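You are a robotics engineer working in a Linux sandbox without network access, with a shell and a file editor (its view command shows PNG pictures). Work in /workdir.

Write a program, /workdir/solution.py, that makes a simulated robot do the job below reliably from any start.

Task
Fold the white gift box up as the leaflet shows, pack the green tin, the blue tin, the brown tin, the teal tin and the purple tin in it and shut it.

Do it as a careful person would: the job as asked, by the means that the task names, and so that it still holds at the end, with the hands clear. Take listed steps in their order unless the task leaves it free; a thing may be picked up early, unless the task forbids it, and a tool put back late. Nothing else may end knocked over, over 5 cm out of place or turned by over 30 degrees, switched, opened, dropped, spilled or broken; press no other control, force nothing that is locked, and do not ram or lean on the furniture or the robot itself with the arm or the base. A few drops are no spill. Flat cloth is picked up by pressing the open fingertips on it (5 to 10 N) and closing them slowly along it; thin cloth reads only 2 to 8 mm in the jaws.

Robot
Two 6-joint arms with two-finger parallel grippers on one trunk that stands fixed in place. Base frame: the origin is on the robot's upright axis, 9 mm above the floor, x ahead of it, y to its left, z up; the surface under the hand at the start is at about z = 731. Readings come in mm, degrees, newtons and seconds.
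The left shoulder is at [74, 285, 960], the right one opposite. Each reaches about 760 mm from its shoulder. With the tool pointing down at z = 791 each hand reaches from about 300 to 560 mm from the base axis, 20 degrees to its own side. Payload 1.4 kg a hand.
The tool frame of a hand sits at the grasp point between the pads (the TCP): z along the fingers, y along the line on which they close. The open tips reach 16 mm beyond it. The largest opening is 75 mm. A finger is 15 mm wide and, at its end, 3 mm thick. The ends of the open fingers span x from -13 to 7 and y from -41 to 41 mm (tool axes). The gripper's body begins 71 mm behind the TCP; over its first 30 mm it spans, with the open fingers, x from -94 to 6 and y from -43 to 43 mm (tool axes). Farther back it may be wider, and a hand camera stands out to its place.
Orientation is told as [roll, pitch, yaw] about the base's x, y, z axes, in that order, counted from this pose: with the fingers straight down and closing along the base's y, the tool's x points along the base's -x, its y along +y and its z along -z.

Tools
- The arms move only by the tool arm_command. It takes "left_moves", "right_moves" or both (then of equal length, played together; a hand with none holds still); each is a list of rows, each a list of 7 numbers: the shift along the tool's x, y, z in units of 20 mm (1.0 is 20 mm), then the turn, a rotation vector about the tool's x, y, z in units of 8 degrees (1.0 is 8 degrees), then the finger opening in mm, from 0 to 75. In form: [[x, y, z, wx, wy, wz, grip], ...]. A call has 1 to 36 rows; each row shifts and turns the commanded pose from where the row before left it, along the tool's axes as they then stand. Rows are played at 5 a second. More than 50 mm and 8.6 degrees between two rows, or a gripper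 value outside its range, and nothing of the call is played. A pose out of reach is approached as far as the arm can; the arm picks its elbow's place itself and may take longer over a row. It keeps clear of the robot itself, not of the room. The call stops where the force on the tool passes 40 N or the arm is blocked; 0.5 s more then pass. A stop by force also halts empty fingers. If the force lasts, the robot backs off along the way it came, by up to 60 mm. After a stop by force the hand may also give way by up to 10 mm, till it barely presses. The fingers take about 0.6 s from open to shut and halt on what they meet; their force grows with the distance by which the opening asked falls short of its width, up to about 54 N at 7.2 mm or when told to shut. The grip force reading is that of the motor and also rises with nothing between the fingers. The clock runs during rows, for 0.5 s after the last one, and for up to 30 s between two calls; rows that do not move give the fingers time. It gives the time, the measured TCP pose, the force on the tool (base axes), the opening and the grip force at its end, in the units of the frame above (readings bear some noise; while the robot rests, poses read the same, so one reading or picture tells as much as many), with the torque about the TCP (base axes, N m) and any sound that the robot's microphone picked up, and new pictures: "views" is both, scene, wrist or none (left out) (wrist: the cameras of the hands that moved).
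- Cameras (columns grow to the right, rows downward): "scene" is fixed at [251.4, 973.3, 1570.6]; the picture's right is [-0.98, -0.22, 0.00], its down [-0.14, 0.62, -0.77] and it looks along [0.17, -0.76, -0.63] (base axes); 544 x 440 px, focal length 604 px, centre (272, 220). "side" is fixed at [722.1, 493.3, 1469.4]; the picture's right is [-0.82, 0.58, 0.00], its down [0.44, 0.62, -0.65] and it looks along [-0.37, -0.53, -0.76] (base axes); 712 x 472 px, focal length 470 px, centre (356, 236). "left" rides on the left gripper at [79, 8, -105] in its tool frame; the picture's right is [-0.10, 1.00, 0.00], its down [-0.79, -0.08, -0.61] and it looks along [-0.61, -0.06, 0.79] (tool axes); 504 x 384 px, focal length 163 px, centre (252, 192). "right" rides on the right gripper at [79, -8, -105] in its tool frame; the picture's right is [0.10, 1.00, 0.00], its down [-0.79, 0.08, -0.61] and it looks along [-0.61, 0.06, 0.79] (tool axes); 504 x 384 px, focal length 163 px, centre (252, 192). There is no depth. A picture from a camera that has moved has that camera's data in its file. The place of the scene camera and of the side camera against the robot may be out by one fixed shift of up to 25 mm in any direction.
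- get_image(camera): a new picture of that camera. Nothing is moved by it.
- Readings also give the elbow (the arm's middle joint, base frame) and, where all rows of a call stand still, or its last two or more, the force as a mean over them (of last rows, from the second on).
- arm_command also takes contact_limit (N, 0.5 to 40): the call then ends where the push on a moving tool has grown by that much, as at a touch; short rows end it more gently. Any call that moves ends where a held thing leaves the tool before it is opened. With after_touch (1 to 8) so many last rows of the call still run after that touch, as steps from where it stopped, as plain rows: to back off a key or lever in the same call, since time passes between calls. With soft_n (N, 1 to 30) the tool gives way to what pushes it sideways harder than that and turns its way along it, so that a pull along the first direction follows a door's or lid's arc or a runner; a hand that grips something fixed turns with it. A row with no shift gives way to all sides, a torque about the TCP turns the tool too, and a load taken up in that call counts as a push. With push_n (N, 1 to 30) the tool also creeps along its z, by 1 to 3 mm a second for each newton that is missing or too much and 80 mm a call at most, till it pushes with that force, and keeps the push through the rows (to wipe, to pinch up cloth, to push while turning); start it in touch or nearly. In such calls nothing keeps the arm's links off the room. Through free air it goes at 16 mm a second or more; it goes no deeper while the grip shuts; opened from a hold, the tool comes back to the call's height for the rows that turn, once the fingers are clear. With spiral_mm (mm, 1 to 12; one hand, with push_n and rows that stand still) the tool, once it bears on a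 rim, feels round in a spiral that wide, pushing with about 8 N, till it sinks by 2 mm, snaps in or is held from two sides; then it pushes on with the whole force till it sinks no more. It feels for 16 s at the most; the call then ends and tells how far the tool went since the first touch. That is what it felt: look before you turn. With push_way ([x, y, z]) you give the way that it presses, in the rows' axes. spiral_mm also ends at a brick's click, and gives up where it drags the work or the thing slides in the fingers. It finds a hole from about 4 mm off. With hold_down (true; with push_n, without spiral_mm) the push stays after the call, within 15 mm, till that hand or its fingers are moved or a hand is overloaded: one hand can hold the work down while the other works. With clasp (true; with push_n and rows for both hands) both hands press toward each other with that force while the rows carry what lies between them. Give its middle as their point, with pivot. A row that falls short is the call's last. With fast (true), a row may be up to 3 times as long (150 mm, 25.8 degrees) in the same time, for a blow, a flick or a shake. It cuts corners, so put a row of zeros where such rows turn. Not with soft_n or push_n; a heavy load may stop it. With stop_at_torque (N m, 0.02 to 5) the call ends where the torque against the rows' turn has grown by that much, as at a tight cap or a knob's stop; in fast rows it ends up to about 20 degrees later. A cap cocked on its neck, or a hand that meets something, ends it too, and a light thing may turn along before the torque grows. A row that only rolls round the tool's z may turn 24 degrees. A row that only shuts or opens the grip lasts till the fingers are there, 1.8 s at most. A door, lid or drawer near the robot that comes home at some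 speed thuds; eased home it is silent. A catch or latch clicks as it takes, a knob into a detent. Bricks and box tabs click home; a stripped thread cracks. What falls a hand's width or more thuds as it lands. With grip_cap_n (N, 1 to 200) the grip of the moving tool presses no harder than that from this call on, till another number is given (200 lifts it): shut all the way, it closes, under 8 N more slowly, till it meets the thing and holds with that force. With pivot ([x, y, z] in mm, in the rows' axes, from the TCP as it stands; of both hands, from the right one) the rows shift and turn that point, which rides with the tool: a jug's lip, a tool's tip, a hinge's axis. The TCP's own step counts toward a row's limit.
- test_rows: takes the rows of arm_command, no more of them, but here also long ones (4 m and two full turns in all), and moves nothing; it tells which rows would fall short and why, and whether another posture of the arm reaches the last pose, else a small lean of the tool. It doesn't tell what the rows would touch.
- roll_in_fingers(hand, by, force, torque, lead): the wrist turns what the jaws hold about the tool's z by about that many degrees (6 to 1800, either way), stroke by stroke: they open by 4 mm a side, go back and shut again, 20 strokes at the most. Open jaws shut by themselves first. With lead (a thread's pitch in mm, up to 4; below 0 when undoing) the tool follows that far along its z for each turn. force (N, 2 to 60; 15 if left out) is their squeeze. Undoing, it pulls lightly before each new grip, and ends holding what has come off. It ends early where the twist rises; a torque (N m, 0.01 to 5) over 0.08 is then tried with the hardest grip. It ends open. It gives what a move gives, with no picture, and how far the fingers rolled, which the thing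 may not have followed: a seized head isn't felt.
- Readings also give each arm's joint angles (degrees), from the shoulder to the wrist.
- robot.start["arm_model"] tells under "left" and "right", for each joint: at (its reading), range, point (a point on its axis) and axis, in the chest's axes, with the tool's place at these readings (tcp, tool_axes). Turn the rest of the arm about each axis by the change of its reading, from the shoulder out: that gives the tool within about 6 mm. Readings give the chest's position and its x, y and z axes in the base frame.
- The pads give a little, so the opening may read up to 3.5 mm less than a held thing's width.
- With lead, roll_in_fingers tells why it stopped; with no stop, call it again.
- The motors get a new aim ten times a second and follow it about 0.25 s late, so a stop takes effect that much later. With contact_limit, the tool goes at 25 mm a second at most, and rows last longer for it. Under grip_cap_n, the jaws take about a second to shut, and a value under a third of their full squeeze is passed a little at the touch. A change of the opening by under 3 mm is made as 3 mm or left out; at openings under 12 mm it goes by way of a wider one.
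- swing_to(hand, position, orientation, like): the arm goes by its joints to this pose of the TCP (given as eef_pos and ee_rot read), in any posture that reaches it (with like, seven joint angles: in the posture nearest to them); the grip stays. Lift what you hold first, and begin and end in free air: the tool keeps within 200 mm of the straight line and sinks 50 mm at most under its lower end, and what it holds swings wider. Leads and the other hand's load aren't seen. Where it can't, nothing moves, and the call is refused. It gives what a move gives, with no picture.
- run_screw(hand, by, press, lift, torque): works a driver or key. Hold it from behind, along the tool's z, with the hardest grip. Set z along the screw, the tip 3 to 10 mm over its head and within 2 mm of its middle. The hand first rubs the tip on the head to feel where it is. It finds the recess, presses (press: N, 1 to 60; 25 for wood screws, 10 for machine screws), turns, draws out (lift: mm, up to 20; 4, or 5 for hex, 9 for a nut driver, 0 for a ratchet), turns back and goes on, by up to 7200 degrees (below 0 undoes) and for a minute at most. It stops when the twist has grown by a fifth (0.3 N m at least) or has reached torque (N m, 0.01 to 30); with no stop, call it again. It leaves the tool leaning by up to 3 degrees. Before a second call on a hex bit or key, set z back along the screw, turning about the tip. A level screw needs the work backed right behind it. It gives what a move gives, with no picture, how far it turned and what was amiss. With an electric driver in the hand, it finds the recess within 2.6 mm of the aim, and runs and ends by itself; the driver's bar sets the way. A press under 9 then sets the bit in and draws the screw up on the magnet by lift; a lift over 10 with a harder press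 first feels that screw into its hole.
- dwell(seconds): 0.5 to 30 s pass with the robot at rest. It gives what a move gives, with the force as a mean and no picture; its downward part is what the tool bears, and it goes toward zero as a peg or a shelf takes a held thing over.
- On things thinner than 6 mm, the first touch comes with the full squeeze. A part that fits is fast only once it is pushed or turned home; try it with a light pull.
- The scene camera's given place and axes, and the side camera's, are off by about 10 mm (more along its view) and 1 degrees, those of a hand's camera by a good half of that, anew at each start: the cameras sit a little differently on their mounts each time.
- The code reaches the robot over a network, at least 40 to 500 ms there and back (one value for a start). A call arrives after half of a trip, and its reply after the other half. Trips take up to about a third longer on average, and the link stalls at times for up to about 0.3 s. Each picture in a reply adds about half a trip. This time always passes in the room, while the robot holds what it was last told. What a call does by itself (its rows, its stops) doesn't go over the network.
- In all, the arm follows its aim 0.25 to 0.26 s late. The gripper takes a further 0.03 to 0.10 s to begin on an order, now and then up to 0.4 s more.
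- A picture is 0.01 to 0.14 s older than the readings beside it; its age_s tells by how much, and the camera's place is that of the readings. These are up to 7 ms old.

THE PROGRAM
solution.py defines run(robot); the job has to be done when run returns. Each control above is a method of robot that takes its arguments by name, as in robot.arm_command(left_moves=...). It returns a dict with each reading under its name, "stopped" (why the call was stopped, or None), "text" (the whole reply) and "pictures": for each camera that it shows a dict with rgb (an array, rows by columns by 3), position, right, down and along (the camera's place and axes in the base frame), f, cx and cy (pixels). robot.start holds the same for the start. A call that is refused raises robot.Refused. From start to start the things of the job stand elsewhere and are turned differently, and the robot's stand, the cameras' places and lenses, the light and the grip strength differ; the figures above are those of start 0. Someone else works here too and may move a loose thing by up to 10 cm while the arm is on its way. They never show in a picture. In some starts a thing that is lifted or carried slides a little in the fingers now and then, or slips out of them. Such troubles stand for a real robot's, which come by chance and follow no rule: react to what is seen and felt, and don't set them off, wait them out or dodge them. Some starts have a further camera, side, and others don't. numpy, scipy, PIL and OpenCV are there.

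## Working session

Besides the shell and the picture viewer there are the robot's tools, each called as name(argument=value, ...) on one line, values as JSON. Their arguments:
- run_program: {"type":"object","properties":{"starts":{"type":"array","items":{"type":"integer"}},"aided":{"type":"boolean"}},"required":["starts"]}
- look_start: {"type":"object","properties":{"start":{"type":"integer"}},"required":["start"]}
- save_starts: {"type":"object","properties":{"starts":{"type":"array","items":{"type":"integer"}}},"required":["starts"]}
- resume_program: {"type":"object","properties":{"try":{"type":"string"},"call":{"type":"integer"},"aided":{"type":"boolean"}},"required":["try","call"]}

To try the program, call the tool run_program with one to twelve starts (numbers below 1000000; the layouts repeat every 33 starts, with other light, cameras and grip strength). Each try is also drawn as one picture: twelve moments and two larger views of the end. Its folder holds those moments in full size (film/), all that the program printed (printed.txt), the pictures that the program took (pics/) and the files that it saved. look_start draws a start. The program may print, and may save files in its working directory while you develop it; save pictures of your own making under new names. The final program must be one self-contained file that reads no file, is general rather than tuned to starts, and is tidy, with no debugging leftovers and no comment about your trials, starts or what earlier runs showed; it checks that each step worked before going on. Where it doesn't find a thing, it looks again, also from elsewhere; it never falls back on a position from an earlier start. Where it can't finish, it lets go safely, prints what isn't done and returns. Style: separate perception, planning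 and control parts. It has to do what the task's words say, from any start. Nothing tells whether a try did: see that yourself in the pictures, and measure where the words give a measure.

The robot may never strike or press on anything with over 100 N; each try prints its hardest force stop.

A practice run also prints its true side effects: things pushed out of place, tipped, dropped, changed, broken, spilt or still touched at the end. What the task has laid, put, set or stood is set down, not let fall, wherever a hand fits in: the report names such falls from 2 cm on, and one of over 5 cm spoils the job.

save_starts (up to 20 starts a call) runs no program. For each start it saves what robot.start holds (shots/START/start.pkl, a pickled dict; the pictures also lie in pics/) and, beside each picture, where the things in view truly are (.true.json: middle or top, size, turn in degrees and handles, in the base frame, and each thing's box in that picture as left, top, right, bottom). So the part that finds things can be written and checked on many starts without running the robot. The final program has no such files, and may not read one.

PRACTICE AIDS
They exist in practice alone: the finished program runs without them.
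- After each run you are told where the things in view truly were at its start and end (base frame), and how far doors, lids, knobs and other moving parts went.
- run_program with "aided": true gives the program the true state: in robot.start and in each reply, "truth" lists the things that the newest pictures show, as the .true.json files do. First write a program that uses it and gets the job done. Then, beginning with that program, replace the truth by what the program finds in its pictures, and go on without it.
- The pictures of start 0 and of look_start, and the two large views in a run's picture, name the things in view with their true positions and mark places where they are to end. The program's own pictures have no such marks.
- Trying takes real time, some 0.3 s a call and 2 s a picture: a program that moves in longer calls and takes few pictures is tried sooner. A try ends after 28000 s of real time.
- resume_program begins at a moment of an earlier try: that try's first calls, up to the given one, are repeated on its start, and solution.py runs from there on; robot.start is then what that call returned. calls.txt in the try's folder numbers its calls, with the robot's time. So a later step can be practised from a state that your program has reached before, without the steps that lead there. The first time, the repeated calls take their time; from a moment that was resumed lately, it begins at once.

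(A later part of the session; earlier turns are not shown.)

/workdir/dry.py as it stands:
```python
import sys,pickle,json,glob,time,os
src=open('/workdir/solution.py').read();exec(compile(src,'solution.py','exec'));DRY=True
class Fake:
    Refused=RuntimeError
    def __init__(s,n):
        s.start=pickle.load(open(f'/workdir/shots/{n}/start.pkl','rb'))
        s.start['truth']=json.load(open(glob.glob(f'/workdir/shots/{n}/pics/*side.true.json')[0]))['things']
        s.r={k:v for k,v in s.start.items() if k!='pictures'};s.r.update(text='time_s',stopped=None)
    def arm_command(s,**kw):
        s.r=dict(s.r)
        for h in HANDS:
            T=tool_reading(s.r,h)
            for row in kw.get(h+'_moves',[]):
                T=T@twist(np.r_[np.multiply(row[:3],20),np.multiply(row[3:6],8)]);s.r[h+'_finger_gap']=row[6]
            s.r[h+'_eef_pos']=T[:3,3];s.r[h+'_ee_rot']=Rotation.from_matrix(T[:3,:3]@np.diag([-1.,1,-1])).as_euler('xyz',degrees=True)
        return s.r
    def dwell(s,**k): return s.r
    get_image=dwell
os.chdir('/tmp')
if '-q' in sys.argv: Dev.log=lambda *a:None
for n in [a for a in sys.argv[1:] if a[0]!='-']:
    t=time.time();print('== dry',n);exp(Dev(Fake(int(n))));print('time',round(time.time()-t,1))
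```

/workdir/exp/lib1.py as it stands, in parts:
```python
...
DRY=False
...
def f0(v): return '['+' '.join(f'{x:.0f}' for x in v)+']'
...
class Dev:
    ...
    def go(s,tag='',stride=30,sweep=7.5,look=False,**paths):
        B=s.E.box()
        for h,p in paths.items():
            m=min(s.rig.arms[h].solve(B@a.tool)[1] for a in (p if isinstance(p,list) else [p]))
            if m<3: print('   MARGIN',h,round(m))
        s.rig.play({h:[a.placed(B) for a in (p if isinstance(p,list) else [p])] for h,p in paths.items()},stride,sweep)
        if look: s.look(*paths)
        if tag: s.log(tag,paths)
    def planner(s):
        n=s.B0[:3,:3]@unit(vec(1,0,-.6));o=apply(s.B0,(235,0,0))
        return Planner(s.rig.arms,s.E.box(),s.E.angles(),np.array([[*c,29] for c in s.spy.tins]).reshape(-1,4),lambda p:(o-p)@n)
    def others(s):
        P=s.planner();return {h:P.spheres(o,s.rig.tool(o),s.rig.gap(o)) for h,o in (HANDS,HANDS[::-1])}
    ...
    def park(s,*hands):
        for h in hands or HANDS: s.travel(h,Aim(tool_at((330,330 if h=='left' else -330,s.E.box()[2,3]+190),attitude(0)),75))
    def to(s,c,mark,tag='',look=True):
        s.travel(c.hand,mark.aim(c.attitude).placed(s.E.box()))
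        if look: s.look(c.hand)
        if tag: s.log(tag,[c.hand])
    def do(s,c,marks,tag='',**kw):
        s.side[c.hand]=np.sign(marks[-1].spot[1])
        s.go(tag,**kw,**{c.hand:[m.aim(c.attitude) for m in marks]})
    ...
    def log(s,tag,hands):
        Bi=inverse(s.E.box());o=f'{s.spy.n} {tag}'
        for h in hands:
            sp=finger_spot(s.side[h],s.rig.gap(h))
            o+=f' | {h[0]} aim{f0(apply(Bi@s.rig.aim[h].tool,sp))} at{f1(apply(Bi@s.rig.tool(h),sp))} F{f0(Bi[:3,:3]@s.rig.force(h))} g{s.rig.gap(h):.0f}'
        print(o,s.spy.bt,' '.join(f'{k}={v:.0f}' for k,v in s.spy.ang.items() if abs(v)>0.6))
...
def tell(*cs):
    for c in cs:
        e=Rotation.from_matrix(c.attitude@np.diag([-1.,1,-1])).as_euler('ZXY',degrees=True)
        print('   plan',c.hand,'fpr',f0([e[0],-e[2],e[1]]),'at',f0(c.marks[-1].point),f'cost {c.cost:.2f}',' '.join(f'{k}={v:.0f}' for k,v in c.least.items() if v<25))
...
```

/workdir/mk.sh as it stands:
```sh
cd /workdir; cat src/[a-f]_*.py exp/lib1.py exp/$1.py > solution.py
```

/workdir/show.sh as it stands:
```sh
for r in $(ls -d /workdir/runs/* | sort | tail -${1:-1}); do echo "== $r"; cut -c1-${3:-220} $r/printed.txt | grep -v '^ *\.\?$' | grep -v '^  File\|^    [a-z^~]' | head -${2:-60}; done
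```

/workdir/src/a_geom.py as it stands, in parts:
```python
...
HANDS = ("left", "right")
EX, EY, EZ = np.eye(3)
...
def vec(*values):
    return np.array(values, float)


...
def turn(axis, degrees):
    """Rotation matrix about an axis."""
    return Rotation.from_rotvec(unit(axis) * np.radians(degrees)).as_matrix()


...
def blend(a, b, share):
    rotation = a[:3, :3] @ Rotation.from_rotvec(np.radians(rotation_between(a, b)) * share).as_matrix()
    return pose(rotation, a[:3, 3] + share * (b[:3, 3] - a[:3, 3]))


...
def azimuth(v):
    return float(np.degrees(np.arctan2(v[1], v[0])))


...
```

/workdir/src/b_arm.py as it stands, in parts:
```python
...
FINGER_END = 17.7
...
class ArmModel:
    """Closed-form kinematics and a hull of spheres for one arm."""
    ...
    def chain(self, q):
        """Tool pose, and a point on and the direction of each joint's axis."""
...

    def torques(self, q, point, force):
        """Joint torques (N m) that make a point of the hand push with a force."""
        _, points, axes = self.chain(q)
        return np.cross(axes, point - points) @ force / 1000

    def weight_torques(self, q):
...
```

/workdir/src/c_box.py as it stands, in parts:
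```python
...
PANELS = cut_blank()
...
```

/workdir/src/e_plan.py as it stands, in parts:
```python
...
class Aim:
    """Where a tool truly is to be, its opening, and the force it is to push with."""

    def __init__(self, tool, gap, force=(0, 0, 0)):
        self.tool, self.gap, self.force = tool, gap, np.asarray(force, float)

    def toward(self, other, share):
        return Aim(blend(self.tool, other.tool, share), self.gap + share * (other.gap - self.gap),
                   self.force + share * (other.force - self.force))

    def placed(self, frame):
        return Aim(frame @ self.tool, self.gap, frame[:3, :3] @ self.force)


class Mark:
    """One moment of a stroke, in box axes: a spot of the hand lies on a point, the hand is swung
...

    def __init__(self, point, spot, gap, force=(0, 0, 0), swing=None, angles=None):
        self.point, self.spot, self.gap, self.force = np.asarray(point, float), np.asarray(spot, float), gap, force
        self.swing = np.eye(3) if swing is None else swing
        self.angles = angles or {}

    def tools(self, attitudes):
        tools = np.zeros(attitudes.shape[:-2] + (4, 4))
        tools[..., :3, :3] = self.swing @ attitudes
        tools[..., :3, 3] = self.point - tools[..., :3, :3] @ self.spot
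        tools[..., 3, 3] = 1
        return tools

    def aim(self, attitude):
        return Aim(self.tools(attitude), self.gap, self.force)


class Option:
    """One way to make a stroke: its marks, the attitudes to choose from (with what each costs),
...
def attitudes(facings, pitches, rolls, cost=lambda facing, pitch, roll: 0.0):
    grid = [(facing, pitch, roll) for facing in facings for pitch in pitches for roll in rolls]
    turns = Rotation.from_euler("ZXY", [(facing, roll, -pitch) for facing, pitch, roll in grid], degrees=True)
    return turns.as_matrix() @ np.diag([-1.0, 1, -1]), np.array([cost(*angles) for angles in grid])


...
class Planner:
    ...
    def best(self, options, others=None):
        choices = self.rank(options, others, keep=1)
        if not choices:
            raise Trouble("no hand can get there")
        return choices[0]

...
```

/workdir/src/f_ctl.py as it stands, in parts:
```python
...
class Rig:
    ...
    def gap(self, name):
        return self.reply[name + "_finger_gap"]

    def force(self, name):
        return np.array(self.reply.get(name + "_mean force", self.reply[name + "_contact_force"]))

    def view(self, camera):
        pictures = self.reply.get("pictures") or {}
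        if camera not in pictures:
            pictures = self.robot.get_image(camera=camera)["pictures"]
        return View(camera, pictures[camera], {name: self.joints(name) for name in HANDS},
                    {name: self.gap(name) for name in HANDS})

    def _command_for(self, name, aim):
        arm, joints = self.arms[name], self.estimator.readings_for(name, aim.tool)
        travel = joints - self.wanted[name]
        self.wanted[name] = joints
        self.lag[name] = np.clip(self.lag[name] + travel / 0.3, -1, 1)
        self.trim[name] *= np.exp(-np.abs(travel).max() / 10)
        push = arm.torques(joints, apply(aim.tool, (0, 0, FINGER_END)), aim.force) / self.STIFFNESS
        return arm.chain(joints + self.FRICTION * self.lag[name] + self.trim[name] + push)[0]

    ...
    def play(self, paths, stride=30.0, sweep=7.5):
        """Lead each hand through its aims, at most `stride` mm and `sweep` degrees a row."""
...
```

View /workdir/start0/pics/000_side.png

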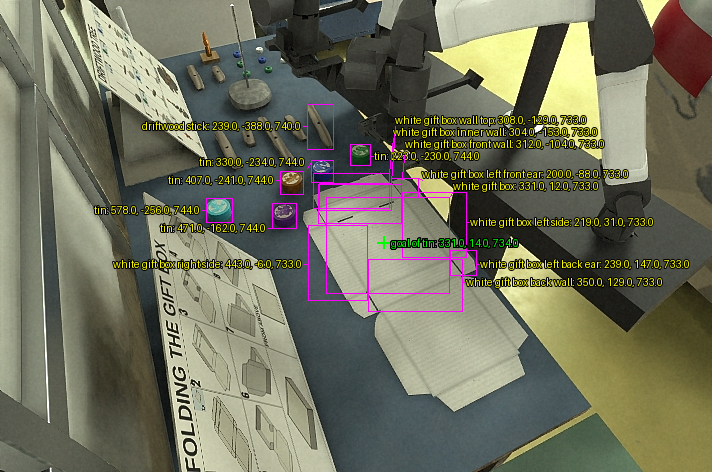

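View /workdir/start0/pics/000_scene.png

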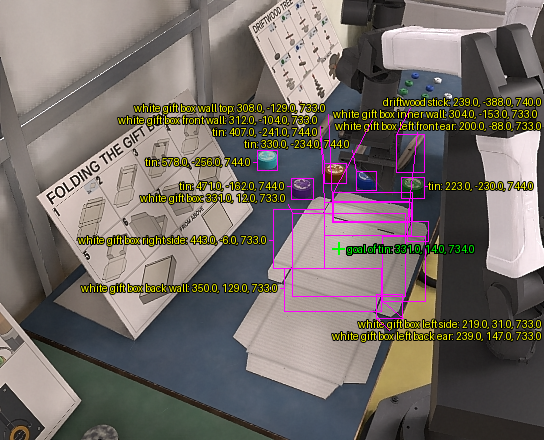

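```bash
cd /workdir && python3 - <<'E'
import re
p='src/e_plan.py';s=open(p).read()
s=s.replace('''    """Where a tool truly is to be, its opening, and the force it is to push with."""

    def __init__(self, tool, gap, force=(0, 0, 0)):
        self.tool, self.gap, self.force = tool, gap, np.asarray(force, float)

    def toward(self, other, share):
        return Aim(blend(self.tool, other.tool, share), self.gap + share * (other.gap - self.gap),
                   self.force + share * (other.force - self.force))

    def placed(self, frame):
        return Aim(frame @ self.tool, self.gap, frame[:3, :3] @ self.force)
''','''    """Where a tool truly is to be, its opening, and the force (N) and torque (N m) that its fingertips exert."""

    def __init__(self, tool, gap, force=(0, 0, 0), torque=(0, 0, 0)):
        self.tool, self.gap, self.force, self.torque = tool, gap, vec(*force), vec(*torque)

    def toward(self, other, share):
        return Aim(blend(self.tool, other.tool, share), self.gap + share * (other.gap - self.gap),
                   self.force + share * (other.force - self.force), self.torque + share * (other.torque - self.torque))

    def placed(self, frame):
        return Aim(frame @ self.tool, self.gap, frame[:3, :3] @ self.force, frame[:3, :3] @ self.torque)
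''')
s=s.replace('''force=(0, 0, 0), swing=None, angles=None):
        self.point, self.spot, self.gap, self.force = np.asarray(point, float), np.asarray(spot, float), gap, force
''','''force=(0, 0, 0), swing=None, angles=None, torque=(0, 0, 0)):
        self.point, self.spot, self.gap, self.force, self.torque = vec(*point), vec(*spot), gap, force, torque
''').replace('return Aim(self.tools(attitude), self.gap, self.force)','return Aim(self.tools(attitude), self.gap, self.force, self.torque)')
open(p,'w').write(s)
p='src/b_arm.py';s=open(p).read()
s=s.replace('''    def torques(self, q, point, force):
        """Joint torques (N m) that make a point of the hand push with a force."""
        _, points, axes = self.chain(q)
        return np.cross(axes, point - points) @ force / 1000
''','''    def torques(self, q, point, force, torque):
        """Joint torques (N m) that make a point of the hand exert a force and a torque."""
        _, points, axes = self.chain(q)
        return np.cross(axes, point - points) @ force / 1000 + axes @ torque
''')
open(p,'w').write(s)
p='src/f_ctl.py';s=open(p).read()
s=s.replace('aim.force) / self.STIFFNESS','aim.force, aim.torque) / self.STIFFNESS')
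open(p,'w').write(s)
p='exp/lib1.py';s=open(p).read()
s=s.replace(''' g{s.rig.gap(h):.0f}\'''',''' M{f0(100*Bi[:3,:3]@s.rig.reply[h+"_wrist_torque"])} g{s.rig.gap(h):.1f}/{s.rig.reply[h+"_grip_force"]:.0f}\'''')
open(p,'w').write(s)
E
cat > exp/e7.py <<'E'
def lever(name,along,L,d,th,P=0,T=0,slack=0,up=0,both=0):
    pn=PANELS[name];o=np.cross(EZ,pn.axis);H=pn.hinge+along*pn.axis;R=turn(pn.axis,th)
    I=H-d*o+1.5*EZ;O=H+R@((L+slack)*o-1.5*EZ);j=O-I;mid=(I+O)/2
    psi=np.degrees(np.arctan2(j[2],j@o));fo=T*(R@EZ)*(0,0,1)-both*EZ
    return Mark(mid+up*EZ,(-1,0,FINGER_END),np.linalg.norm(j),-P*EZ+fo,turn(pn.axis,psi),{name:th},np.cross(j/2,fo+P*EZ)/1000)
def try_lever(d,name,L,d0,P,T,alongs=(0,),ths=(3,6,10,15,20,30,40)):
    o=np.cross(EZ,PANELS[name].axis)
    opts=[Option(h,[lever(name,a,L,dd,th) for dd,th in ((d0,0),(3,ths[-1]))],attitudes([azimuth(o)+90,azimuth(o)-90],(0,),(0,)),list(PANELS),a=a) for h in HANDS for a in alongs]
    c=d.planner().best(opts,d.others());tell(c)
    F=lambda *a,**k:lever(name,c.a,L,*a,**k)
    d.to(c,F(d0,0,slack=6,up=20),'over')
    d.do(c,[F(d0,0,slack=6)]+[F(d0,0,5,both=5,slack=6)]*2,'down',stride=4)
    d.do(c,[F(d0,0,P,both=4,slack=6)]*2+[F(d0,0,P,both=4,slack=2.9),F(d0,0,P,both=4,slack=-.2)]+[F(d0-3.3,0,P,both=4)]*2,'in',stride=4)
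    dd=d0-3.3
    for th in ths:
        dd=max(dd-3.1,0)
        d.do(c,[F(dd,th,P,T*min(1,th/8))]*2,f't{th}',stride=4,sweep=3)
    d.rig.view('side')
    d.do(c,[F(dd+4,th,slack=8),F(dd+4,th,slack=8,up=40)],'off',stride=8,look=True)
    d.park(c.hand)
def exp(d):
    d.park()
    try_lever(d,'side-',43.5,24,26,4,(-30,0,30))
    try_lever(d,'front ear-',56,12,16,1,(4,),(5,10,20,30,40))
    d.rig.robot.dwell(seconds=20);d.log('wait',[])
E
./mk.sh e7; python3 dry.py -q 5
```

```text
== dry 5
   plan left fpr [-90 -0 0] at [-107 30 16] cost 0.13 reach=14Traceback (most recent call last):
  File "/workdir/dry.py", line 22, in <module>
    t=time.time();print('== dry',n);exp(Dev(Fake(int(n))));print('time',round(time.time()-t,1))
                                    ~~~^^^^^^^^^^^^^^^^^^^
  File "solution.py", line 1086, in exp
  File "solution.py", line 1081, in try_lever
  File "solution.py", line 906, in view
KeyError: 'pictures'
```

```bash
cd /workdir && cat >> exp/lib1.py <<'E'
def snap(d,*cams):
    for cam in cams if not DRY else []: d.rig.view(cam)
E
sed -i "s/d.rig.view('side')/snap(d,'side',c.hand)/" exp/e7.py; ./mk.sh e7; python3 dry.py -q 5; ls shots/5/pics
```

```text
== dry 5
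   plan left fpr [-90 -0 0] at [-107 30 16] cost 0.13 reach=14
000_left.json
000_left.png
000_left.true.json
000_right.json
000_right.png
000_right.true.json
000_scene.json
000_scene.png
000_scene.true.json
000_side.json
000_side.png
000_side.true.jsonTraceback (most recent call last):
  File "/workdir/dry.py", line 22, in <module>
    t=time.time();print('== dry',n);exp(Dev(Fake(int(n))));print('time',round(time.time()-t,1))
                                    ~~~^^^^^^^^^^^^^^^^^^^
  File "solution.py", line 1089, in exp
  File "solution.py", line 1074, in try_lever
  File "solution.py", line 810, in best
Trouble: no hand can get there
```

```bash
cd /workdir && sed -i "s/try_lever(d,'front ear-'/try_lever(d,'front ear+'/" exp/e7.py; ./mk.sh e7; python3 dry.py -q 5
```

```text
== dry 5
   plan left fpr [-90 -0 0] at [-107 30 16] cost 0.13 reach=14Traceback (most recent call last):
  File "/workdir/dry.py", line 22, in <module>
    t=time.time();print('== dry',n);exp(Dev(Fake(int(n))));print('time',round(time.time()-t,1))
                                    ~~~^^^^^^^^^^^^^^^^^^^
  File "solution.py", line 1089, in exp
  File "solution.py", line 1074, in try_lever
  File "solution.py", line 810, in best
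Trouble: no hand can get there
```

```bash
cd /workdir && sed -i "s/try_lever(d,'front ear+'.*/try_lever(d,'inner',40.7,24,26,4,(0,))/" exp/e7.py; ./mk.sh e7; python3 dry.py -q 5
```

```text
== dry 5
   plan left fpr [-90 -0 0] at [-107 30 16] cost 0.13 reach=14
   plan right fpr [-0 -0 0] at [0 -161 15] cost 0.27 reach=8
time 0.2
```

run_program(starts=[5], aided=true)

```text
start 5: the program ran to its end; ended at 76 s after 35 calls; force stops 0; side effects: none; picture: runs/017_start5/film.png
truly, at the start (base frame, mm): white gift box middle [378.0, 47.0, 739.0], turned -2.0 degrees; tin middle [264.0, -175.0, 750.0], turned 125.0 degrees; white gift box inside top [378.0, 49.0, 740.0], turned -2.0 degrees; tin middle [385.0, -234.0, 750.0], turned 14.0 degrees; tin middle [685.0, -129.0, 750.0], turned 140.0 degrees; tin middle [490.0, -208.0, 750.0], turned -169.0 degrees; tin middle [610.0, -216.0, 750.0], turned -102.0 degrees; white gift box left side middle [265.0, 51.0, 739.0], turned to 0.0 degrees (shut 90.0, open 0.0); white gift box left front ear middle [262.0, -69.0, 739.0], turned to 0.0 degrees (shut 90.0, open 0.0); white gift box left back ear middle [269.0, 169.0, 739.0], turned to 0.0 degrees (shut 90.0, open 0.0); white gift box front wall middle [375.0, -71.0, 739.0], turned to -0.0 degrees (shut 90.0, open 0.0); white gift box inner wall middle [373.0, -120.0, 739.0], turned to 0.0 degrees (shut 90.0, open 0.0); white gift box wall top middle [374.0, -96.0, 739.0], turned to 0.0 degrees (shut 90.0, open 0.0); white gift box back wall middle [382.0, 166.0, 739.0], turned to -0.0 degrees (shut 90.0, open 0.0); white gift box right side middle [491.0, 44.0, 739.0], turned to 0.0 degrees (shut 90.0, open 0.0); driftwood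 stick middle [289.0, -392.0, 746.0], turned -97.0 degrees
truly, at the end (base frame, mm): white gift box middle [371.0, 46.0, 739.0], turned -2.0 degrees; tin middle [264.0, -175.0, 750.0], turned 125.0 degrees; white gift box inside top [371.0, 48.0, 740.0], turned -2.0 degrees; tin middle [385.0, -234.0, 750.0], turned 14.0 degrees; tin middle [490.0, -208.0, 750.0], turned -169.0 degrees; tin middle [610.0, -216.0, 750.0], turned -102.0 degrees; driftwood stick middle [289.0, -392.0, 746.0], turned -97.0 degrees; driftwood stick middle [347.0, -411.0, 746.0], turned -96.0 degrees; white gift box left lid wing middle [276.0, 284.0, 739.0], turned to 0.0 degrees (shut 90.0, open 0.0); white gift box lid middle [380.0, 277.0, 739.0], turned to 0.0 degrees (shut 90.0, open 0.0); white gift box lid flap middle [384.0, 386.0, 739.0], turned to 0.0 degrees (shut 90.0, open 0.0); driftwood stick middle [409.0, -390.0, 746.0], turned -92.0 degrees; driftwood stick middle [467.0, -428.0, 746.0], turned -100.0 degrees; white gift box right lid wing middle [483.0, 276.0, 739.0], turned to 0.0 degrees (shut 90.0, open 0.0); white gift box back wall middle [375.0, 164.0, 739.0], turned to 0.0 degrees (shut 90.0, open 0.0); white gift box left back ear middle [263.0, 168.0, 739.0], turned to 0.1 degrees (shut 90.0, open 0.0)
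truly, parts that move: white gift box left side turns from 90 (shut) to 0 (open) degrees: 0 at the start, 0 to 9 on the way, 0 at the end; white gift box left front ear turns from 90 (shut) to 0 (open) degrees: 0 at the start, 0 to 0.2 on the way, 0.2 at the end; white gift box left back ear turns from 90 (shut) to 0 (open) degrees: 0 at the start, 0 to 0.1 on the way, 0.1 at the end; white gift box front wall turns from 90 (shut) to 0 (open) degrees: -0 at the start, -0.1 to 0.2 on the way, -0 at the end; white gift box inner wall turns from 90 (shut) to 0 (open) degrees: 0 at the start, -0.2 to 31.1 on the way, 10.3 at the end; white gift box wall top turns from 90 (shut) to 0 (open) degrees: 0 at the start, 0 to 11.8 on the way, 0.1 at the end; white gift box back wall turns from 90 (shut) to 0 (open) degrees: -0 at the start, -0 to -0 on the way, 0 at the end; white gift box right side turns from 90 (shut) to 0 (open) degrees: 0 at the start, 0 to 0 on the way, 0 at the end
                                                                                                                                                                                                                                                                                                                                                                                                                                                                                                                                                                                                                                                                                                                                                                                                                                                                                                                                                                                                                                                                                                                                                                                                                                                                                                                                                                                                                                                              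                                                                                                                                                                                                                                                                                                                                                                                                                                                                                                                                                                                                                                                                                                                                                                                                                                                                                                                                                                                                                                                                                                                                    .
```

```bash
cd /workdir && ./show.sh 1
```

```text
== /workdir/runs/017_start5
   plan left fpr [-90 -0 0] at [-107 30 16] cost 0.13 reach=13
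4 over | l aim[-104 31 22] at[-105.2 35.5 20.9] F[-1 -0 -0] M[0 0 5] g74.9/0 [378 47 739 -2 0] 
5 down | l aim[-104 31 1] at[-106.3 31.6 1.5] F[2 -1 10] M[-4 38 3] g74.9/0 [378 47 739 -2 0] 
6 in | l aim[-103 31 2] at[-106.6 35.1 -0.6] F[0 -1 28] M[-8 -63 -5] g65.7/9 [376 47 739 -2 0] 
7 t3 | l aim[-104 31 3] at[-105.2 32.9 1.6] F[-2 -1 24] M[-2 -95 -8] g64.0/16 [376 47 739 -2 0] side-=2
8 t6 | l aim[-106 31 4] at[-106.0 32.9 2.7] F[-2 -1 22] M[-0 -88 1] g60.4/14 [377 47 739 -2 0] side-=5
9 t10 | l aim[-107 31 5] at[-107.3 32.7 4.8] F[-1 -0 20] M[1 -85 -3] g56.8/13 [377 47 739 -2 0] side-=9
10 t15 | l aim[-109 31 7] at[-107.3 32.3 6.7] F[0 -0 19] M[-1 -63 2] g51.5/0 [379 47 739 -2 0] 
11 t20 | l aim[-110 31 9] at[-105.8 32.2 8.6] F[1 -1 18] M[-8 -58 -4] g48.2/0 [378 47 739 -2 0] 
12 t30 | l aim[-110 31 12] at[-103.1 32.2 13.3] F[1 -1 18] M[-9 -46 -1] g44.9/0 [378 47 739 -2 0] 
13 t40 | l aim[-109 31 16] at[-99.8 32.8 16.5] F[2 -1 18] M[-6 -47 -13] g41.2/0 [377 47 739 -2 0] 
17 off | l aim[-103 29 58] at[-101.4 28.2 58.7] F[0 -0 -1] M[-5 -2 -5] g53.8/0 [374 49 739 -2 0] 
   plan right fpr [-0 -0 0] at [0 -161 15] cost 0.24 reach=9
20 over | r aim[-5 -160 22] at[-5.9 -160.2 20.6] F[-1 -1 0] M[-0 5 5] g71.0/0 [374 49 739 -2 0] 
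21 down | r aim[-1 -158 2] at[-2.7 -156.8 0.9] F[-0 1 9] M[-21 -4 -1] g71.0/0 [374 49 739 -2 0] 
22 in | r aim[-1 -156 2] at[-6.0 -159.5 -1.7] F[2 2 27] M[23 -13 6] g63.7/11 [374 48 739 -2 0] 
23 t3 | r aim[-1 -158 3] at[-4.2 -158.1 0.3] F[1 -1 23] M[79 -9 6] g61.7/17 [374 48 739 -2 0] inner=1 rim=1
24 t6 | r aim[-1 -159 4] at[-3.9 -160.3 1.7] F[-0 -0 22] M[72 -13 11] g53.8/13 [374 50 739 -2 0] inner=2 rim=3
25 t10 | r aim[-1 -161 5] at[-3.7 -160.0 3.3] F[0 -1 21] M[70 -10 7] g53.8/12 [374 50 739 -2 0] inner=4 rim=4
26 t15 | r aim[-1 -162 7] at[-3.7 -160.7 5.7] F[0 1 19] M[59 -13 3] g50.8/13 [374 50 739 -2 0] inner=7 rim=7
27 t20 | r aim[-1 -163 9] at[-3.3 -161.5 7.8] F[1 1 19] M[55 -8 7] g46.2/9 [374 51 739 -2 0] inner=9 rim=9
28 t30 | r aim[-1 -163 12] at[-3.4 -160.9 12.2] F[3 1 19] M[52 -12 12] g42.9/6 [374 51 739 -2 0] inner=17 rim=12
29 t40 | r aim[-1 -162 15] at[-3.8 -158.0 16.0] F[3 3 18] M[40 -6 11] g41.9/12 [374 51 739 -2 0] inner=31 rim=10
33 off | r aim[2 -160 57] at[1.5 -157.9 56.5] F[-2 -2 -0] M[-1 -7 -5] g51.5/0 [371 46 739 -2 0] inner=10
35 wait [371 46 739 -2 0] inner=10
```

```bash
cd /workdir && python3 - <<'E'
s=open('exp/e7.py').read()
head=s[:s.index('def try_lever')]
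open('exp/e8.py','w').write(head+'''
def try_lever(d,name,L,d0,P,T,alongs=(0,),ths=(6,13,20,27,34,41,48),close=3.1,both=4,hands=HANDS):
    o=np.cross(EZ,PANELS[name].axis)
    opts=[Option(h,[lever(name,a,L,dd,th) for dd,th in ((d0,0),(3,ths[-1]))],attitudes([azimuth(o)+90,azimuth(o)-90],(0,),(0,)),list(PANELS),a=a) for h in hands for a in alongs]
    c=d.planner().best(opts,d.others());print('--',name,c.hand,d0,P,T,ths,close)
    F=lambda *a,**k:lever(name,c.a,L,*a,**k)
    d.to(c,F(d0,0,slack=6,up=20))
    d.do(c,[F(d0,0,slack=6)]+[F(d0,0,5,both=5,slack=6)]*2+[F(d0,0,P-both,both=both,slack=6)]*2+[F(d0,0,P-both,both=both,slack=2.9),F(d0,0,P-both,both=both,slack=-.2)]+[F(d0-3.3,0,P-both,both=both)]*2,'in',stride=4)
    ms=[];dd=d0-3.3
    for th in ths:
        dd=max(dd-close,-2);ms.append(F(dd,th,P,T*min(1,th/8)))
    d.do(c,ms,'up',stride=20,sweep=8.5)
    d.do(c,[F(dd+4,th,slack=8),F(dd+4,th,slack=8,up=40)],'off',stride=8,look=True)
    return d.spy.ang[name]>3
def exp(d):
    d.park();name='side-' if d.spy.B[0,3]>350 else 'side+'
    for kw in (dict(d0=24,P=30,T=4),dict(d0=12,P=30,T=4),dict(d0=5,P=30,T=4,close=0),dict(d0=24,P=36,T=5,both=10),dict(d0=24,P=20,T=4,both=8)):
        if try_lever(d,name,43.5,alongs=(-30,0,30),**kw): break
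    d.park();snap(d,'scene')
''')
E
./mk.sh e8; python3 dry.py -q 5 14
```

```text
== dry 5
-- side- left 24 30 4 (6, 13, 20, 27, 34, 41, 48) 3.1
   MARGIN left 2
   MARGIN left 0
-- side- left 12 30 4 (6, 13, 20, 27, 34, 41, 48) 3.1
   MARGIN left 1
   MARGIN left -1
-- side- left 5 30 4 (6, 13, 20, 27, 34, 41, 48) 0
   MARGIN left 2
-- side- left 24 36 5 (6, 13, 20, 27, 34, 41, 48) 3.1
   MARGIN left 2
   MARGIN left 0
-- side- left 24 20 4 (6, 13, 20, 27, 34, 41, 48) 3.1
   MARGIN left 2
   MARGIN left 0
time 0.3
== dry 14
-- side+ left 24 30 4 (6, 13, 20, 27, 34, 41, 48) 3.1Traceback (most recent call last):
  File "/workdir/dry.py", line 22, in <module>
    t=time.time();print('== dry',n);exp(Dev(Fake(int(n))));print('time',round(time.time()-t,1))
                                    ~~~^^^^^^^^^^^^^^^^^^^
  File "solution.py", line 1088, in exp
  File "solution.py", line 1084, in try_lever
KeyError: 'side+'
```

```bash
cd /workdir && sed -i 's/,41,48)/,41)/; s/d.spy.ang\[name\]>3/d.spy.ang.get(name,0)>3/' exp/e8.py; ./mk.sh e8; python3 dry.py -q 5 14 | grep -v '^--'; python3 -c "
exec(open('dev.py').read())
s=pickle.load(open('shots/5/start.pkl','rb'));a=ArmModel('left',s);print(a.limits,a.upper,a.fore,a.link,a.wrist,a.base,a.shoulder)"
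```

```text
== dry 5
time 0.3
== dry 14
time 0.3
[[-148.  173.]
 [ -88.  118.]
 [   2.  175.]
 [ -88.   88.]
 [   2.  178.]
 [-118.  118.]] 263.9922915541286 252.2339390327955 74.06551861666873 [ -44.    -0.  -166.3] [ 59.7 299.8 959.9] 20.017236909428384
```

run_program(starts=[5,14], aided=true)

```text
start 5: the program ran to its end; ended at 23 s after 11 calls; force stops 0; side effects: none; picture: runs/018_start5/film.png
truly, at the start (base frame, mm): white gift box middle [378.0, 47.0, 739.0], turned -2.0 degrees; tin middle [264.0, -175.0, 750.0], turned 125.0 degrees; white gift box inside top [378.0, 49.0, 740.0], turned -2.0 degrees; tin middle [385.0, -234.0, 750.0], turned 14.0 degrees; tin middle [685.0, -129.0, 750.0], turned 140.0 degrees; tin middle [490.0, -208.0, 750.0], turned -169.0 degrees; tin middle [610.0, -216.0, 750.0], turned -102.0 degrees; white gift box left side middle [265.0, 51.0, 739.0], turned to 0.0 degrees (shut 90.0, open 0.0); white gift box left front ear middle [262.0, -69.0, 739.0], turned to 0.0 degrees (shut 90.0, open 0.0); white gift box left back ear middle [269.0, 169.0, 739.0], turned to 0.0 degrees (shut 90.0, open 0.0); white gift box front wall middle [375.0, -71.0, 739.0], turned to -0.0 degrees (shut 90.0, open 0.0); white gift box inner wall middle [373.0, -120.0, 739.0], turned to 0.0 degrees (shut 90.0, open 0.0); white gift box wall top middle [374.0, -96.0, 739.0], turned to 0.0 degrees (shut 90.0, open 0.0); white gift box back wall middle [382.0, 166.0, 739.0], turned to -0.0 degrees (shut 90.0, open 0.0); white gift box right side middle [491.0, 44.0, 739.0], turned to 0.0 degrees (shut 90.0, open 0.0); driftwood stick middle [289.0, -392.0, 746.0], turned -97.0 degrees
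truly, at the end (base frame, mm): white gift box middle [378.0, 48.0, 739.0], turned -2.0 degrees; tin middle [264.0, -175.0, 750.0], turned 125.0 degrees; white gift box inside top [378.0, 50.0, 740.0], turned -2.0 degrees; tin middle [385.0, -234.0, 750.0], turned 14.0 degrees; tin middle [685.0, -129.0, 750.0], turned 140.0 degrees; tin middle [490.0, -208.0, 750.0], turned -169.0 degrees; tin middle [610.0, -216.0, 750.0], turned -102.0 degrees; driftwood stick middle [289.0, -392.0, 746.0], turned -97.0 degrees; driftwood stick middle [347.0, -411.0, 746.0], turned -96.0 degrees; white gift box left lid wing middle [282.0, 286.0, 739.0], turned to 0.0 degrees (shut 90.0, open 0.0); white gift box lid middle [385.0, 280.0, 739.0], turned to 0.0 degrees (shut 90.0, open 0.0); driftwood stick middle [409.0, -390.0, 746.0], turned -92.0 degrees; white gift box lid flap middle [389.0, 388.0, 739.0], turned to 0.0 degrees (shut 90.0, open 0.0); driftwood stick middle [467.0, -428.0, 746.0], turned -100.0 degrees; white gift box left back ear middle [270.0, 169.0, 743.0], turned to 0.0 degrees (shut 90.0, open 0.0); white gift box right lid wing middle [489.0, 279.0, 739.0], turned to 0.0 degrees (shut 90.0, open 0.0)
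truly, parts that move: white gift box left side turns from 90 (shut) to 0 (open) degrees: 0 at the start, 0 to 11.8 on the way, 11.8 at the end; white gift box left front ear turns from 90 (shut) to 0 (open) degrees: 0 at the start, 0 to 0 on the way, 0 at the end; white gift box left back ear turns from 90 (shut) to 0 (open) degrees: 0 at the start, 0 to 0 on the way, 0 at the end; white gift box front wall turns from 90 (shut) to 0 (open) degrees: -0 at the start, -0 to 0.1 on the way, 0.1 at the end; white gift box inner wall turns from 90 (shut) to 0 (open) degrees: 0 at the start, 0 to 0 on the way, 0 at the end; white gift box wall top turns from 90 (shut) to 0 (open) degrees: 0 at the start, 0 to 0 on the way, -0 at the end; white gift box back wall turns from 90 (shut) to 0 (open) degrees: -0 at the start, -0 to 0.1 on the way, -0 at the end; white gift box right side turns from 90 (shut) to 0 (open) degrees: 0 at the start, 0 to 0 on the way, 0 at the end
                                                                                                                                                                                                                                                                                                                                                                                                                                                                                                                                                                                                                                                                                                                                                                                                                                                                                                                                                                                                                                                                                                                                                                                                                                                                                                                                                                                                                                                                            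                                                                                                                                                                                                                                                                                                                                                                                                                                                                                                                                                                                                                                                                                                                                                                                                                                                                                                                                                                                                                                                                                                                      .

start 14: the program ran to its end; ended at 33 s after 17 calls; force stops 0; side effects: none; picture: runs/018_start14/film.png
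truly, at the start (base frame, mm): white gift box middle [323.0, 41.0, 736.0], turned 13.0 degrees; tin middle [549.0, -232.0, 748.0], turned 150.0 degrees; white gift box inside top [323.0, 43.0, 738.0], turned 13.0 degrees; tin middle [298.0, -249.0, 748.0], turned -148.0 degrees; tin middle [445.0, -188.0, 748.0], turned 1.0 degrees; tin middle [611.0, -139.0, 748.0], turned 53.0 degrees; tin middle [472.0, -290.0, 748.0], turned 2.0 degrees; white gift box left side middle [213.0, 16.0, 736.0], turned to 0.0 degrees (shut 90.0, open 0.0); white gift box front wall middle [349.0, -74.0, 736.0], turned to -0.0 degrees (shut 90.0, open 0.0); white gift box left front ear middle [240.0, -101.0, 736.0], turned to 0.0 degrees (shut 90.0, open 0.0); white gift box wall top middle [355.0, -98.0, 736.0], turned to 0.0 degrees (shut 90.0, open 0.0); driftwood stick middle [301.0, -421.0, 743.0], turned -91.0 degrees; white gift box inner wall middle [360.0, -122.0, 736.0], turned to 0.0 degrees (shut 90.0, open 0.0); white gift box left back ear middle [187.0, 131.0, 736.0], turned to 0.0 degrees (shut 90.0, open 0.0); white gift box back wall middle [297.0, 157.0, 736.0], turned to -0.0 degrees (shut 90.0, open 0.0); driftwood stick middle [361.0, -434.0, 743.0], turned -90.0 degrees
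truly, at the end (base frame, mm): white gift box middle [321.0, 41.0, 736.0], turned 13.0 degrees; tin middle [549.0, -232.0, 748.0], turned 150.0 degrees; white gift box inside top [321.0, 43.0, 738.0], turned 13.0 degrees; tin middle [298.0, -249.0, 748.0], turned -148.0 degrees; tin middle [445.0, -188.0, 748.0], turned 1.0 degrees; tin middle [611.0, -139.0, 748.0], turned 53.0 degrees; tin middle [472.0, -290.0, 748.0], turned 2.0 degrees; white gift box right lid wing middle [371.0, 292.0, 736.0], turned to 0.0 degrees (shut 90.0, open 0.0); driftwood stick middle [301.0, -421.0, 743.0], turned -91.0 degrees; white gift box lid middle [271.0, 267.0, 736.0], turned to -0.1 degrees (shut 90.0, open 0.0); driftwood stick middle [361.0, -434.0, 743.0], turned -90.0 degrees; white gift box lid flap middle [247.0, 372.0, 736.0], turned to 0.0 degrees (shut 90.0, open 0.0); driftwood stick middle [420.0, -407.0, 743.0], turned -86.0 degrees; white gift box right back ear middle [405.0, 180.0, 743.0], turned to 0.1 degrees (shut 90.0, open 0.0); white gift box back wall middle [295.0, 156.0, 736.0], turned to 0.1 degrees (shut 90.0, open 0.0); driftwood stick middle [482.0, -440.0, 743.0], turned -94.0 degrees
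truly, parts that move: white gift box left side turns from 90 (shut) to 0 (open) degrees: 0 at the start, 0 to 0.1 on the way, 0.1 at the end; white gift box front wall turns from 90 (shut) to 0 (open) degrees: -0 at the start, -0 to 0.1 on the way, 0.1 at the end; white gift box left front ear turns from 90 (shut) to 0 (open) degrees: 0 at the start, 0 to 0 on the way, 0 at the end; white gift box wall top turns from 90 (shut) to 0 (open) degrees: 0 at the start, 0 to 0 on the way, -0 at the end; white gift box inner wall turns from 90 (shut) to 0 (open) degrees: 0 at the start, 0 to 0 on the way, -0 at the end; white gift box left back ear turns from 90 (shut) to 0 (open) degrees: 0 at the start, 0 to 0 on the way, 0 at the end; white gift box back wall turns from 90 (shut) to 0 (open) degrees: -0 at the start, -0 to 0.1 on the way, 0.1 at the end; white gift box right lid wing turns from 90 (shut) to 0 (open) degrees: 0 at the start, 0 to 0 on the way, 0 at the end
                                                                                                                                                                                                                                                                                                                                                                                                                                                                                                                                                                                                                                                                                                                                                                                                                                                                                                                                                                                                                                                                                                                                                                                                                                                                                                                                                                                                                                                                        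                                                                                                                                                                                                                                                                                                                                                                                                                                                                                                                                                                                                                                                                                                                                                                                                                                                                                                                                                                                                                                                                                                                          .
```

```bash
cd /workdir && ./show.sh 2
```

```text
== /workdir/runs/018_start14
-- side+ left 24 30 4 (6, 13, 20, 27, 34, 41) 3.1
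5 in | l aim[103 31 2] at[101.5 32.8 -1.7] F[0 -1 25] M[-14 -2 2] g65.7/9 [325 42 736 13 0] 
6 up | l aim[107 31 16] at[95.4 31.5 12.1] F[-3 0 28] M[-2 56 -5] g44.5/0 [320 41 736 13 0] 
8 off | l aim[108 30 59] at[107.9 30.2 59.7] F[-2 3 0] M[0 -4 4] g55.8/0 [322 41 736 13 0] 
-- side+ left 12 30 4 (6, 13, 20, 27, 34, 41) 3.1
11 in | l aim[109 31 2] at[108.1 32.6 -1.9] F[0 1 25] M[-19 -27 -3] g52.5/4 [324 41 736 13 0] 
12 up | l aim[109 31 16] at[101.9 32.6 12.5] F[-4 1 30] M[-8 69 8] g42.0/6 [321 41 736 13 0] side+=45
14 off | l aim[111 31 58] at[110.0 30.7 58.5] F[1 -1 -3] M[-3 -3 -1] g52.1/0 [321 41 736 13 0] side+=18
== /workdir/runs/018_start5
-- side- left 24 30 4 (6, 13, 20, 27, 34, 41) 3.1
5 in | l aim[-103 31 2] at[-107.4 35.1 -0.5] F[0 -0 28] M[-12 -63 0] g65.7/10 [376 47 739 -2 0] 
6 up | l aim[-107 31 16] at[-103.7 32.3 17.2] F[4 -3 19] M[-9 -39 3] g43.6/0 [381 47 739 -2 0] side-=12
8 off | l aim[-108 30 59] at[-104.4 30.2 56.4] F[0 -0 -2] M[-5 -5 0] g55.4/0 [378 48 739 -2 0] side-=12
```

```bash
cd /workdir && python3 - <<'E'
s=open('exp/e8.py').read()
head=s[:s.index('def exp')]
open('exp/lib2.py','w').write(head+'''
def fold(name,along,L,d,psi,th,P=0,T=0,slack=0,up=0):
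    pn=PANELS[name];o=np.cross(EZ,pn.axis);H=pn.hinge+along*pn.axis;R=turn(pn.axis,th);S=turn(pn.axis,psi);j=S@o
    I=H-d*o+1.5*EZ;O=H+R@(L*o-1.5*EZ);g=min(75,(O-I)@j+slack);mid=I+j*g/2
    fo=T*(R@EZ);fi=-P*EZ-fo*(1,1,0)
    return Mark(mid+up*EZ,(-1,0,FINGER_END),g,fi+fo,S,{name:th},(np.cross(O-mid,fo)+np.cross(I-mid,fi))/1000)
def psi_for(L,d,th0,th,most):
    x,z=d+L*np.cos(np.radians(th)),L*np.sin(np.radians(th))
    return float(np.clip(np.degrees(np.arctan2(z,x)-np.arcsin(min(1,L*np.sin(np.radians(th0))/np.hypot(x,z)))),0,most))
def try_fold(d,name,L,goal,wait=0,most=30,alongs=(-30,0,30),hands=HANDS):
    o=np.cross(EZ,PANELS[name].axis);th0=d.spy.ang.get(name,20);dd=min(28,69-L*np.cos(np.radians(th0)))
    ths=np.linspace(th0,goal,int((goal-th0)/8)+2)[1:];ps=[max(psi_for(L,dd,th0,th,most),th-82) for th in ths]
    opts=[Option(h,[fold(name,a,L,dd,p,th) for p,th in ((0,th0),(ps[-1],goal))],attitudes([azimuth(o)+90,azimuth(o)-90],(0,),(0,)),list(PANELS),a=a) for h in hands for a in alongs]
    c=d.planner().best(opts,d.others())
    F=lambda *a,**k:fold(name,c.a,L,dd,*a,**k)
    d.to(c,F(0,th0,slack=8,up=50))
    d.do(c,[F(0,th0,slack=8),F(0,th0,12,slack=8),F(0,th0,25,slack=4),F(0,th0,25)]+[F(p,th,25,5) for p,th in zip(ps,ths)],f'to{goal}',stride=10,sweep=8.5)
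    if wait: d.rig.reply=d.rig.robot.dwell(seconds=wait);d.log('wait',[c.hand])
    d.do(c,[F(p,th,20,0,slack=6) for p,th in zip(ps[::-1],ths[::-1])]+[F(0,th0,slack=10),F(0,th0,slack=10,up=50)],'off',stride=10,look=True)
''')
open('exp/e9.py','w').write('''
def exp(d):
    d.park();name='side-' if d.spy.B[0,3]>350 else 'side+'
    for k in range(4):
        if try_lever(d,name,43.5,12,30,4,alongs=(-30,0,30)): break
    for goal,wait in ((60,0),(75,0),(90,0),(90,0),(90,20),(105,0),(120,0),(130,0)): try_fold(d,name,43.5,goal,wait)
    d.park();d.rig.robot.dwell(seconds=30);snap(d,'side');d.log('end',[])
''')
E
echo 'cd /workdir; cat src/[a-f]_*.py exp/lib1.py exp/lib2.py exp/$1.py > solution.py' > mk.sh
./mk.sh e9; python3 dry.py -q 14 | grep -v '^--'
```

```text
== dry 14
time 0.7
```

run_program(starts=[14], aided=true)

```text
start 14: the program ran to its end; ended at 16 s after 6 calls; force stops 0; side effects: glass box is still touched; glass box right side is still touched; picture: runs/019_start14/film.png
truly, at the start (base frame, mm): white gift box middle [323.0, 41.0, 736.0], turned 13.0 degrees; tin middle [549.0, -232.0, 748.0], turned 150.0 degrees; white gift box inside top [323.0, 43.0, 738.0], turned 13.0 degrees; tin middle [298.0, -249.0, 748.0], turned -148.0 degrees; tin middle [445.0, -188.0, 748.0], turned 1.0 degrees; tin middle [611.0, -139.0, 748.0], turned 53.0 degrees; tin middle [472.0, -290.0, 748.0], turned 2.0 degrees; white gift box left side middle [213.0, 16.0, 736.0], turned to 0.0 degrees (shut 90.0, open 0.0); white gift box front wall middle [349.0, -74.0, 736.0], turned to -0.0 degrees (shut 90.0, open 0.0); white gift box left front ear middle [240.0, -101.0, 736.0], turned to 0.0 degrees (shut 90.0, open 0.0);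 white gift box wall top middle [355.0, -98.0, 736.0], turned to 0.0 degrees (shut 90.0, open 0.0); driftwood stick middle [301.0, -421.0, 743.0], turned -91.0 degrees; white gift box inner wall middle [360.0, -122.0, 736.0], turned to 0.0 degrees (shut 90.0, open 0.0); white gift box left back ear middle [187.0, 131.0, 736.0], turned to 0.0 degrees (shut 90.0, open 0.0); white gift box back wall middle [297.0, 157.0, 736.0], turned to -0.0 degrees (shut 90.0, open 0.0); driftwood stick middle [361.0, -434.0, 743.0], turned -90.0 degrees
truly, at the end (base frame, mm): white gift box middle [321.0, 41.0, 736.0], turned 13.0 degrees; tin middle [549.0, -232.0, 748.0], turned 150.0 degrees; white gift box inside top [321.0, 42.0, 738.0], turned 13.0 degrees; tin middle [298.0, -249.0, 748.0], turned -148.0 degrees; tin middle [445.0, -188.0, 748.0], turned 1.0 degrees; tin middle [611.0, -139.0, 748.0], turned 53.0 degrees; tin middle [472.0, -290.0, 748.0], turned 2.0 degrees; white gift box right side middle [431.0, 65.0, 743.0], turned to 17.6 degrees (shut 90.0, open 0.0); white gift box right back ear middle [405.0, 180.0, 743.0], turned to 0.0 degrees (shut 90.0, open 0.0); white gift box back wall middle [295.0, 156.0, 736.0], turned to 0.1 degrees (shut 90.0, open 0.0); white gift box right front ear middle [457.0, -52.0, 743.0], turned to 0.0 degrees (shut 90.0, open 0.0); white gift box front wall middle [347.0, -75.0, 736.0], turned to 0.1 degrees (shut 90.0, open 0.0); white gift box right lid wing middle [371.0, 292.0, 736.0], turned to 0.0 degrees (shut 90.0, open 0.0); white gift box wall top middle [353.0, -99.0, 736.0], turned to -0.0 degrees (shut 90.0, open 0.0); white gift box left side middle [211.0, 16.0, 736.0], turned to 0.0 degrees (shut 90.0,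 open 0.0); driftwood stick middle [301.0, -421.0, 743.0], turned -91.0 degrees
truly, parts that move: white gift box left side turns from 90 (shut) to 0 (open) degrees: 0 at the start, 0 to 0 on the way, 0 at the end; white gift box front wall turns from 90 (shut) to 0 (open) degrees: -0 at the start, -0 to 0.1 on the way, 0.1 at the end; white gift box left front ear turns from 90 (shut) to 0 (open) degrees: 0 at the start, 0 to 0 on the way, 0 at the end; white gift box wall top turns from 90 (shut) to 0 (open) degrees: 0 at the start, 0 to 0 on the way, -0 at the end; white gift box inner wall turns from 90 (shut) to 0 (open) degrees: 0 at the start, 0 to 0 on the way, 0 at the end; white gift box left back ear turns from 90 (shut) to 0 (open) degrees: 0 at the start, 0 to 0 on the way, 0 at the end; white gift box back wall turns from 90 (shut) to 0 (open) degrees: -0 at the start, -0 to 0.1 on the way, 0.1 at the end; white gift box right lid wing turns from 90 (shut) to 0 (open) degrees: 0 at the start, 0 to 0 on the way, 0 at the end
                                                                                                                                                                                                                                                                                                                                                                                                                                                                                                                                                                                                                                                                                                                                                                                                                                                                                                                                                                                                                                                                                                                                                                                                                                                                                                                                                                                             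                                                                                                                                                                                                                                                                                                                                                                                                                                                                                                                                                                                                                                                                                                                                                                                                                                                                                                                                                                                                                                                                                                                                                                                                     .
```

```bash
cd /workdir && ./show.sh 1
```

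```text
== /workdir/runs/019_start14
-- side+ left 12 30 4 (6, 13, 20, 27, 34, 41) 3.1
5 in | l aim[109 31 2] at[107.5 34.3 -2.5] F[1 -1 25] M[-19 8 2] g54.0/10 [325 42 736 13 0] 
   !! 6 ['stopped in row 6 (left hand): the held thing left the tool; the commanded pose is now the measured one']
", line 953, in play raise Trouble(self.reply["stopped"] or "a pose was out of reach") <run_path>.Trouble: stopped in row 6 (left hand): the held thing left the tool; the commanded pose is now the measured one 
```

```bash
cd /workdir && python3 - <<'E'
p='exp/lib1.py';s=open(p).read()
s=s.replace('''        s.rig.play({h:[a.placed(B) for a in (p if isinstance(p,list) else [p])] for h,p in paths.items()},stride,sweep)
''','''        try: s.rig.play({h:[a.placed(B) for a in (p if isinstance(p,list) else [p])] for h,p in paths.items()},stride,sweep)
        except Trouble as e:
            if 'held thing' not in str(e): raise
''')
open(p,'w').write(s)
E
./mk.sh e9
```

```text
(no output)
```

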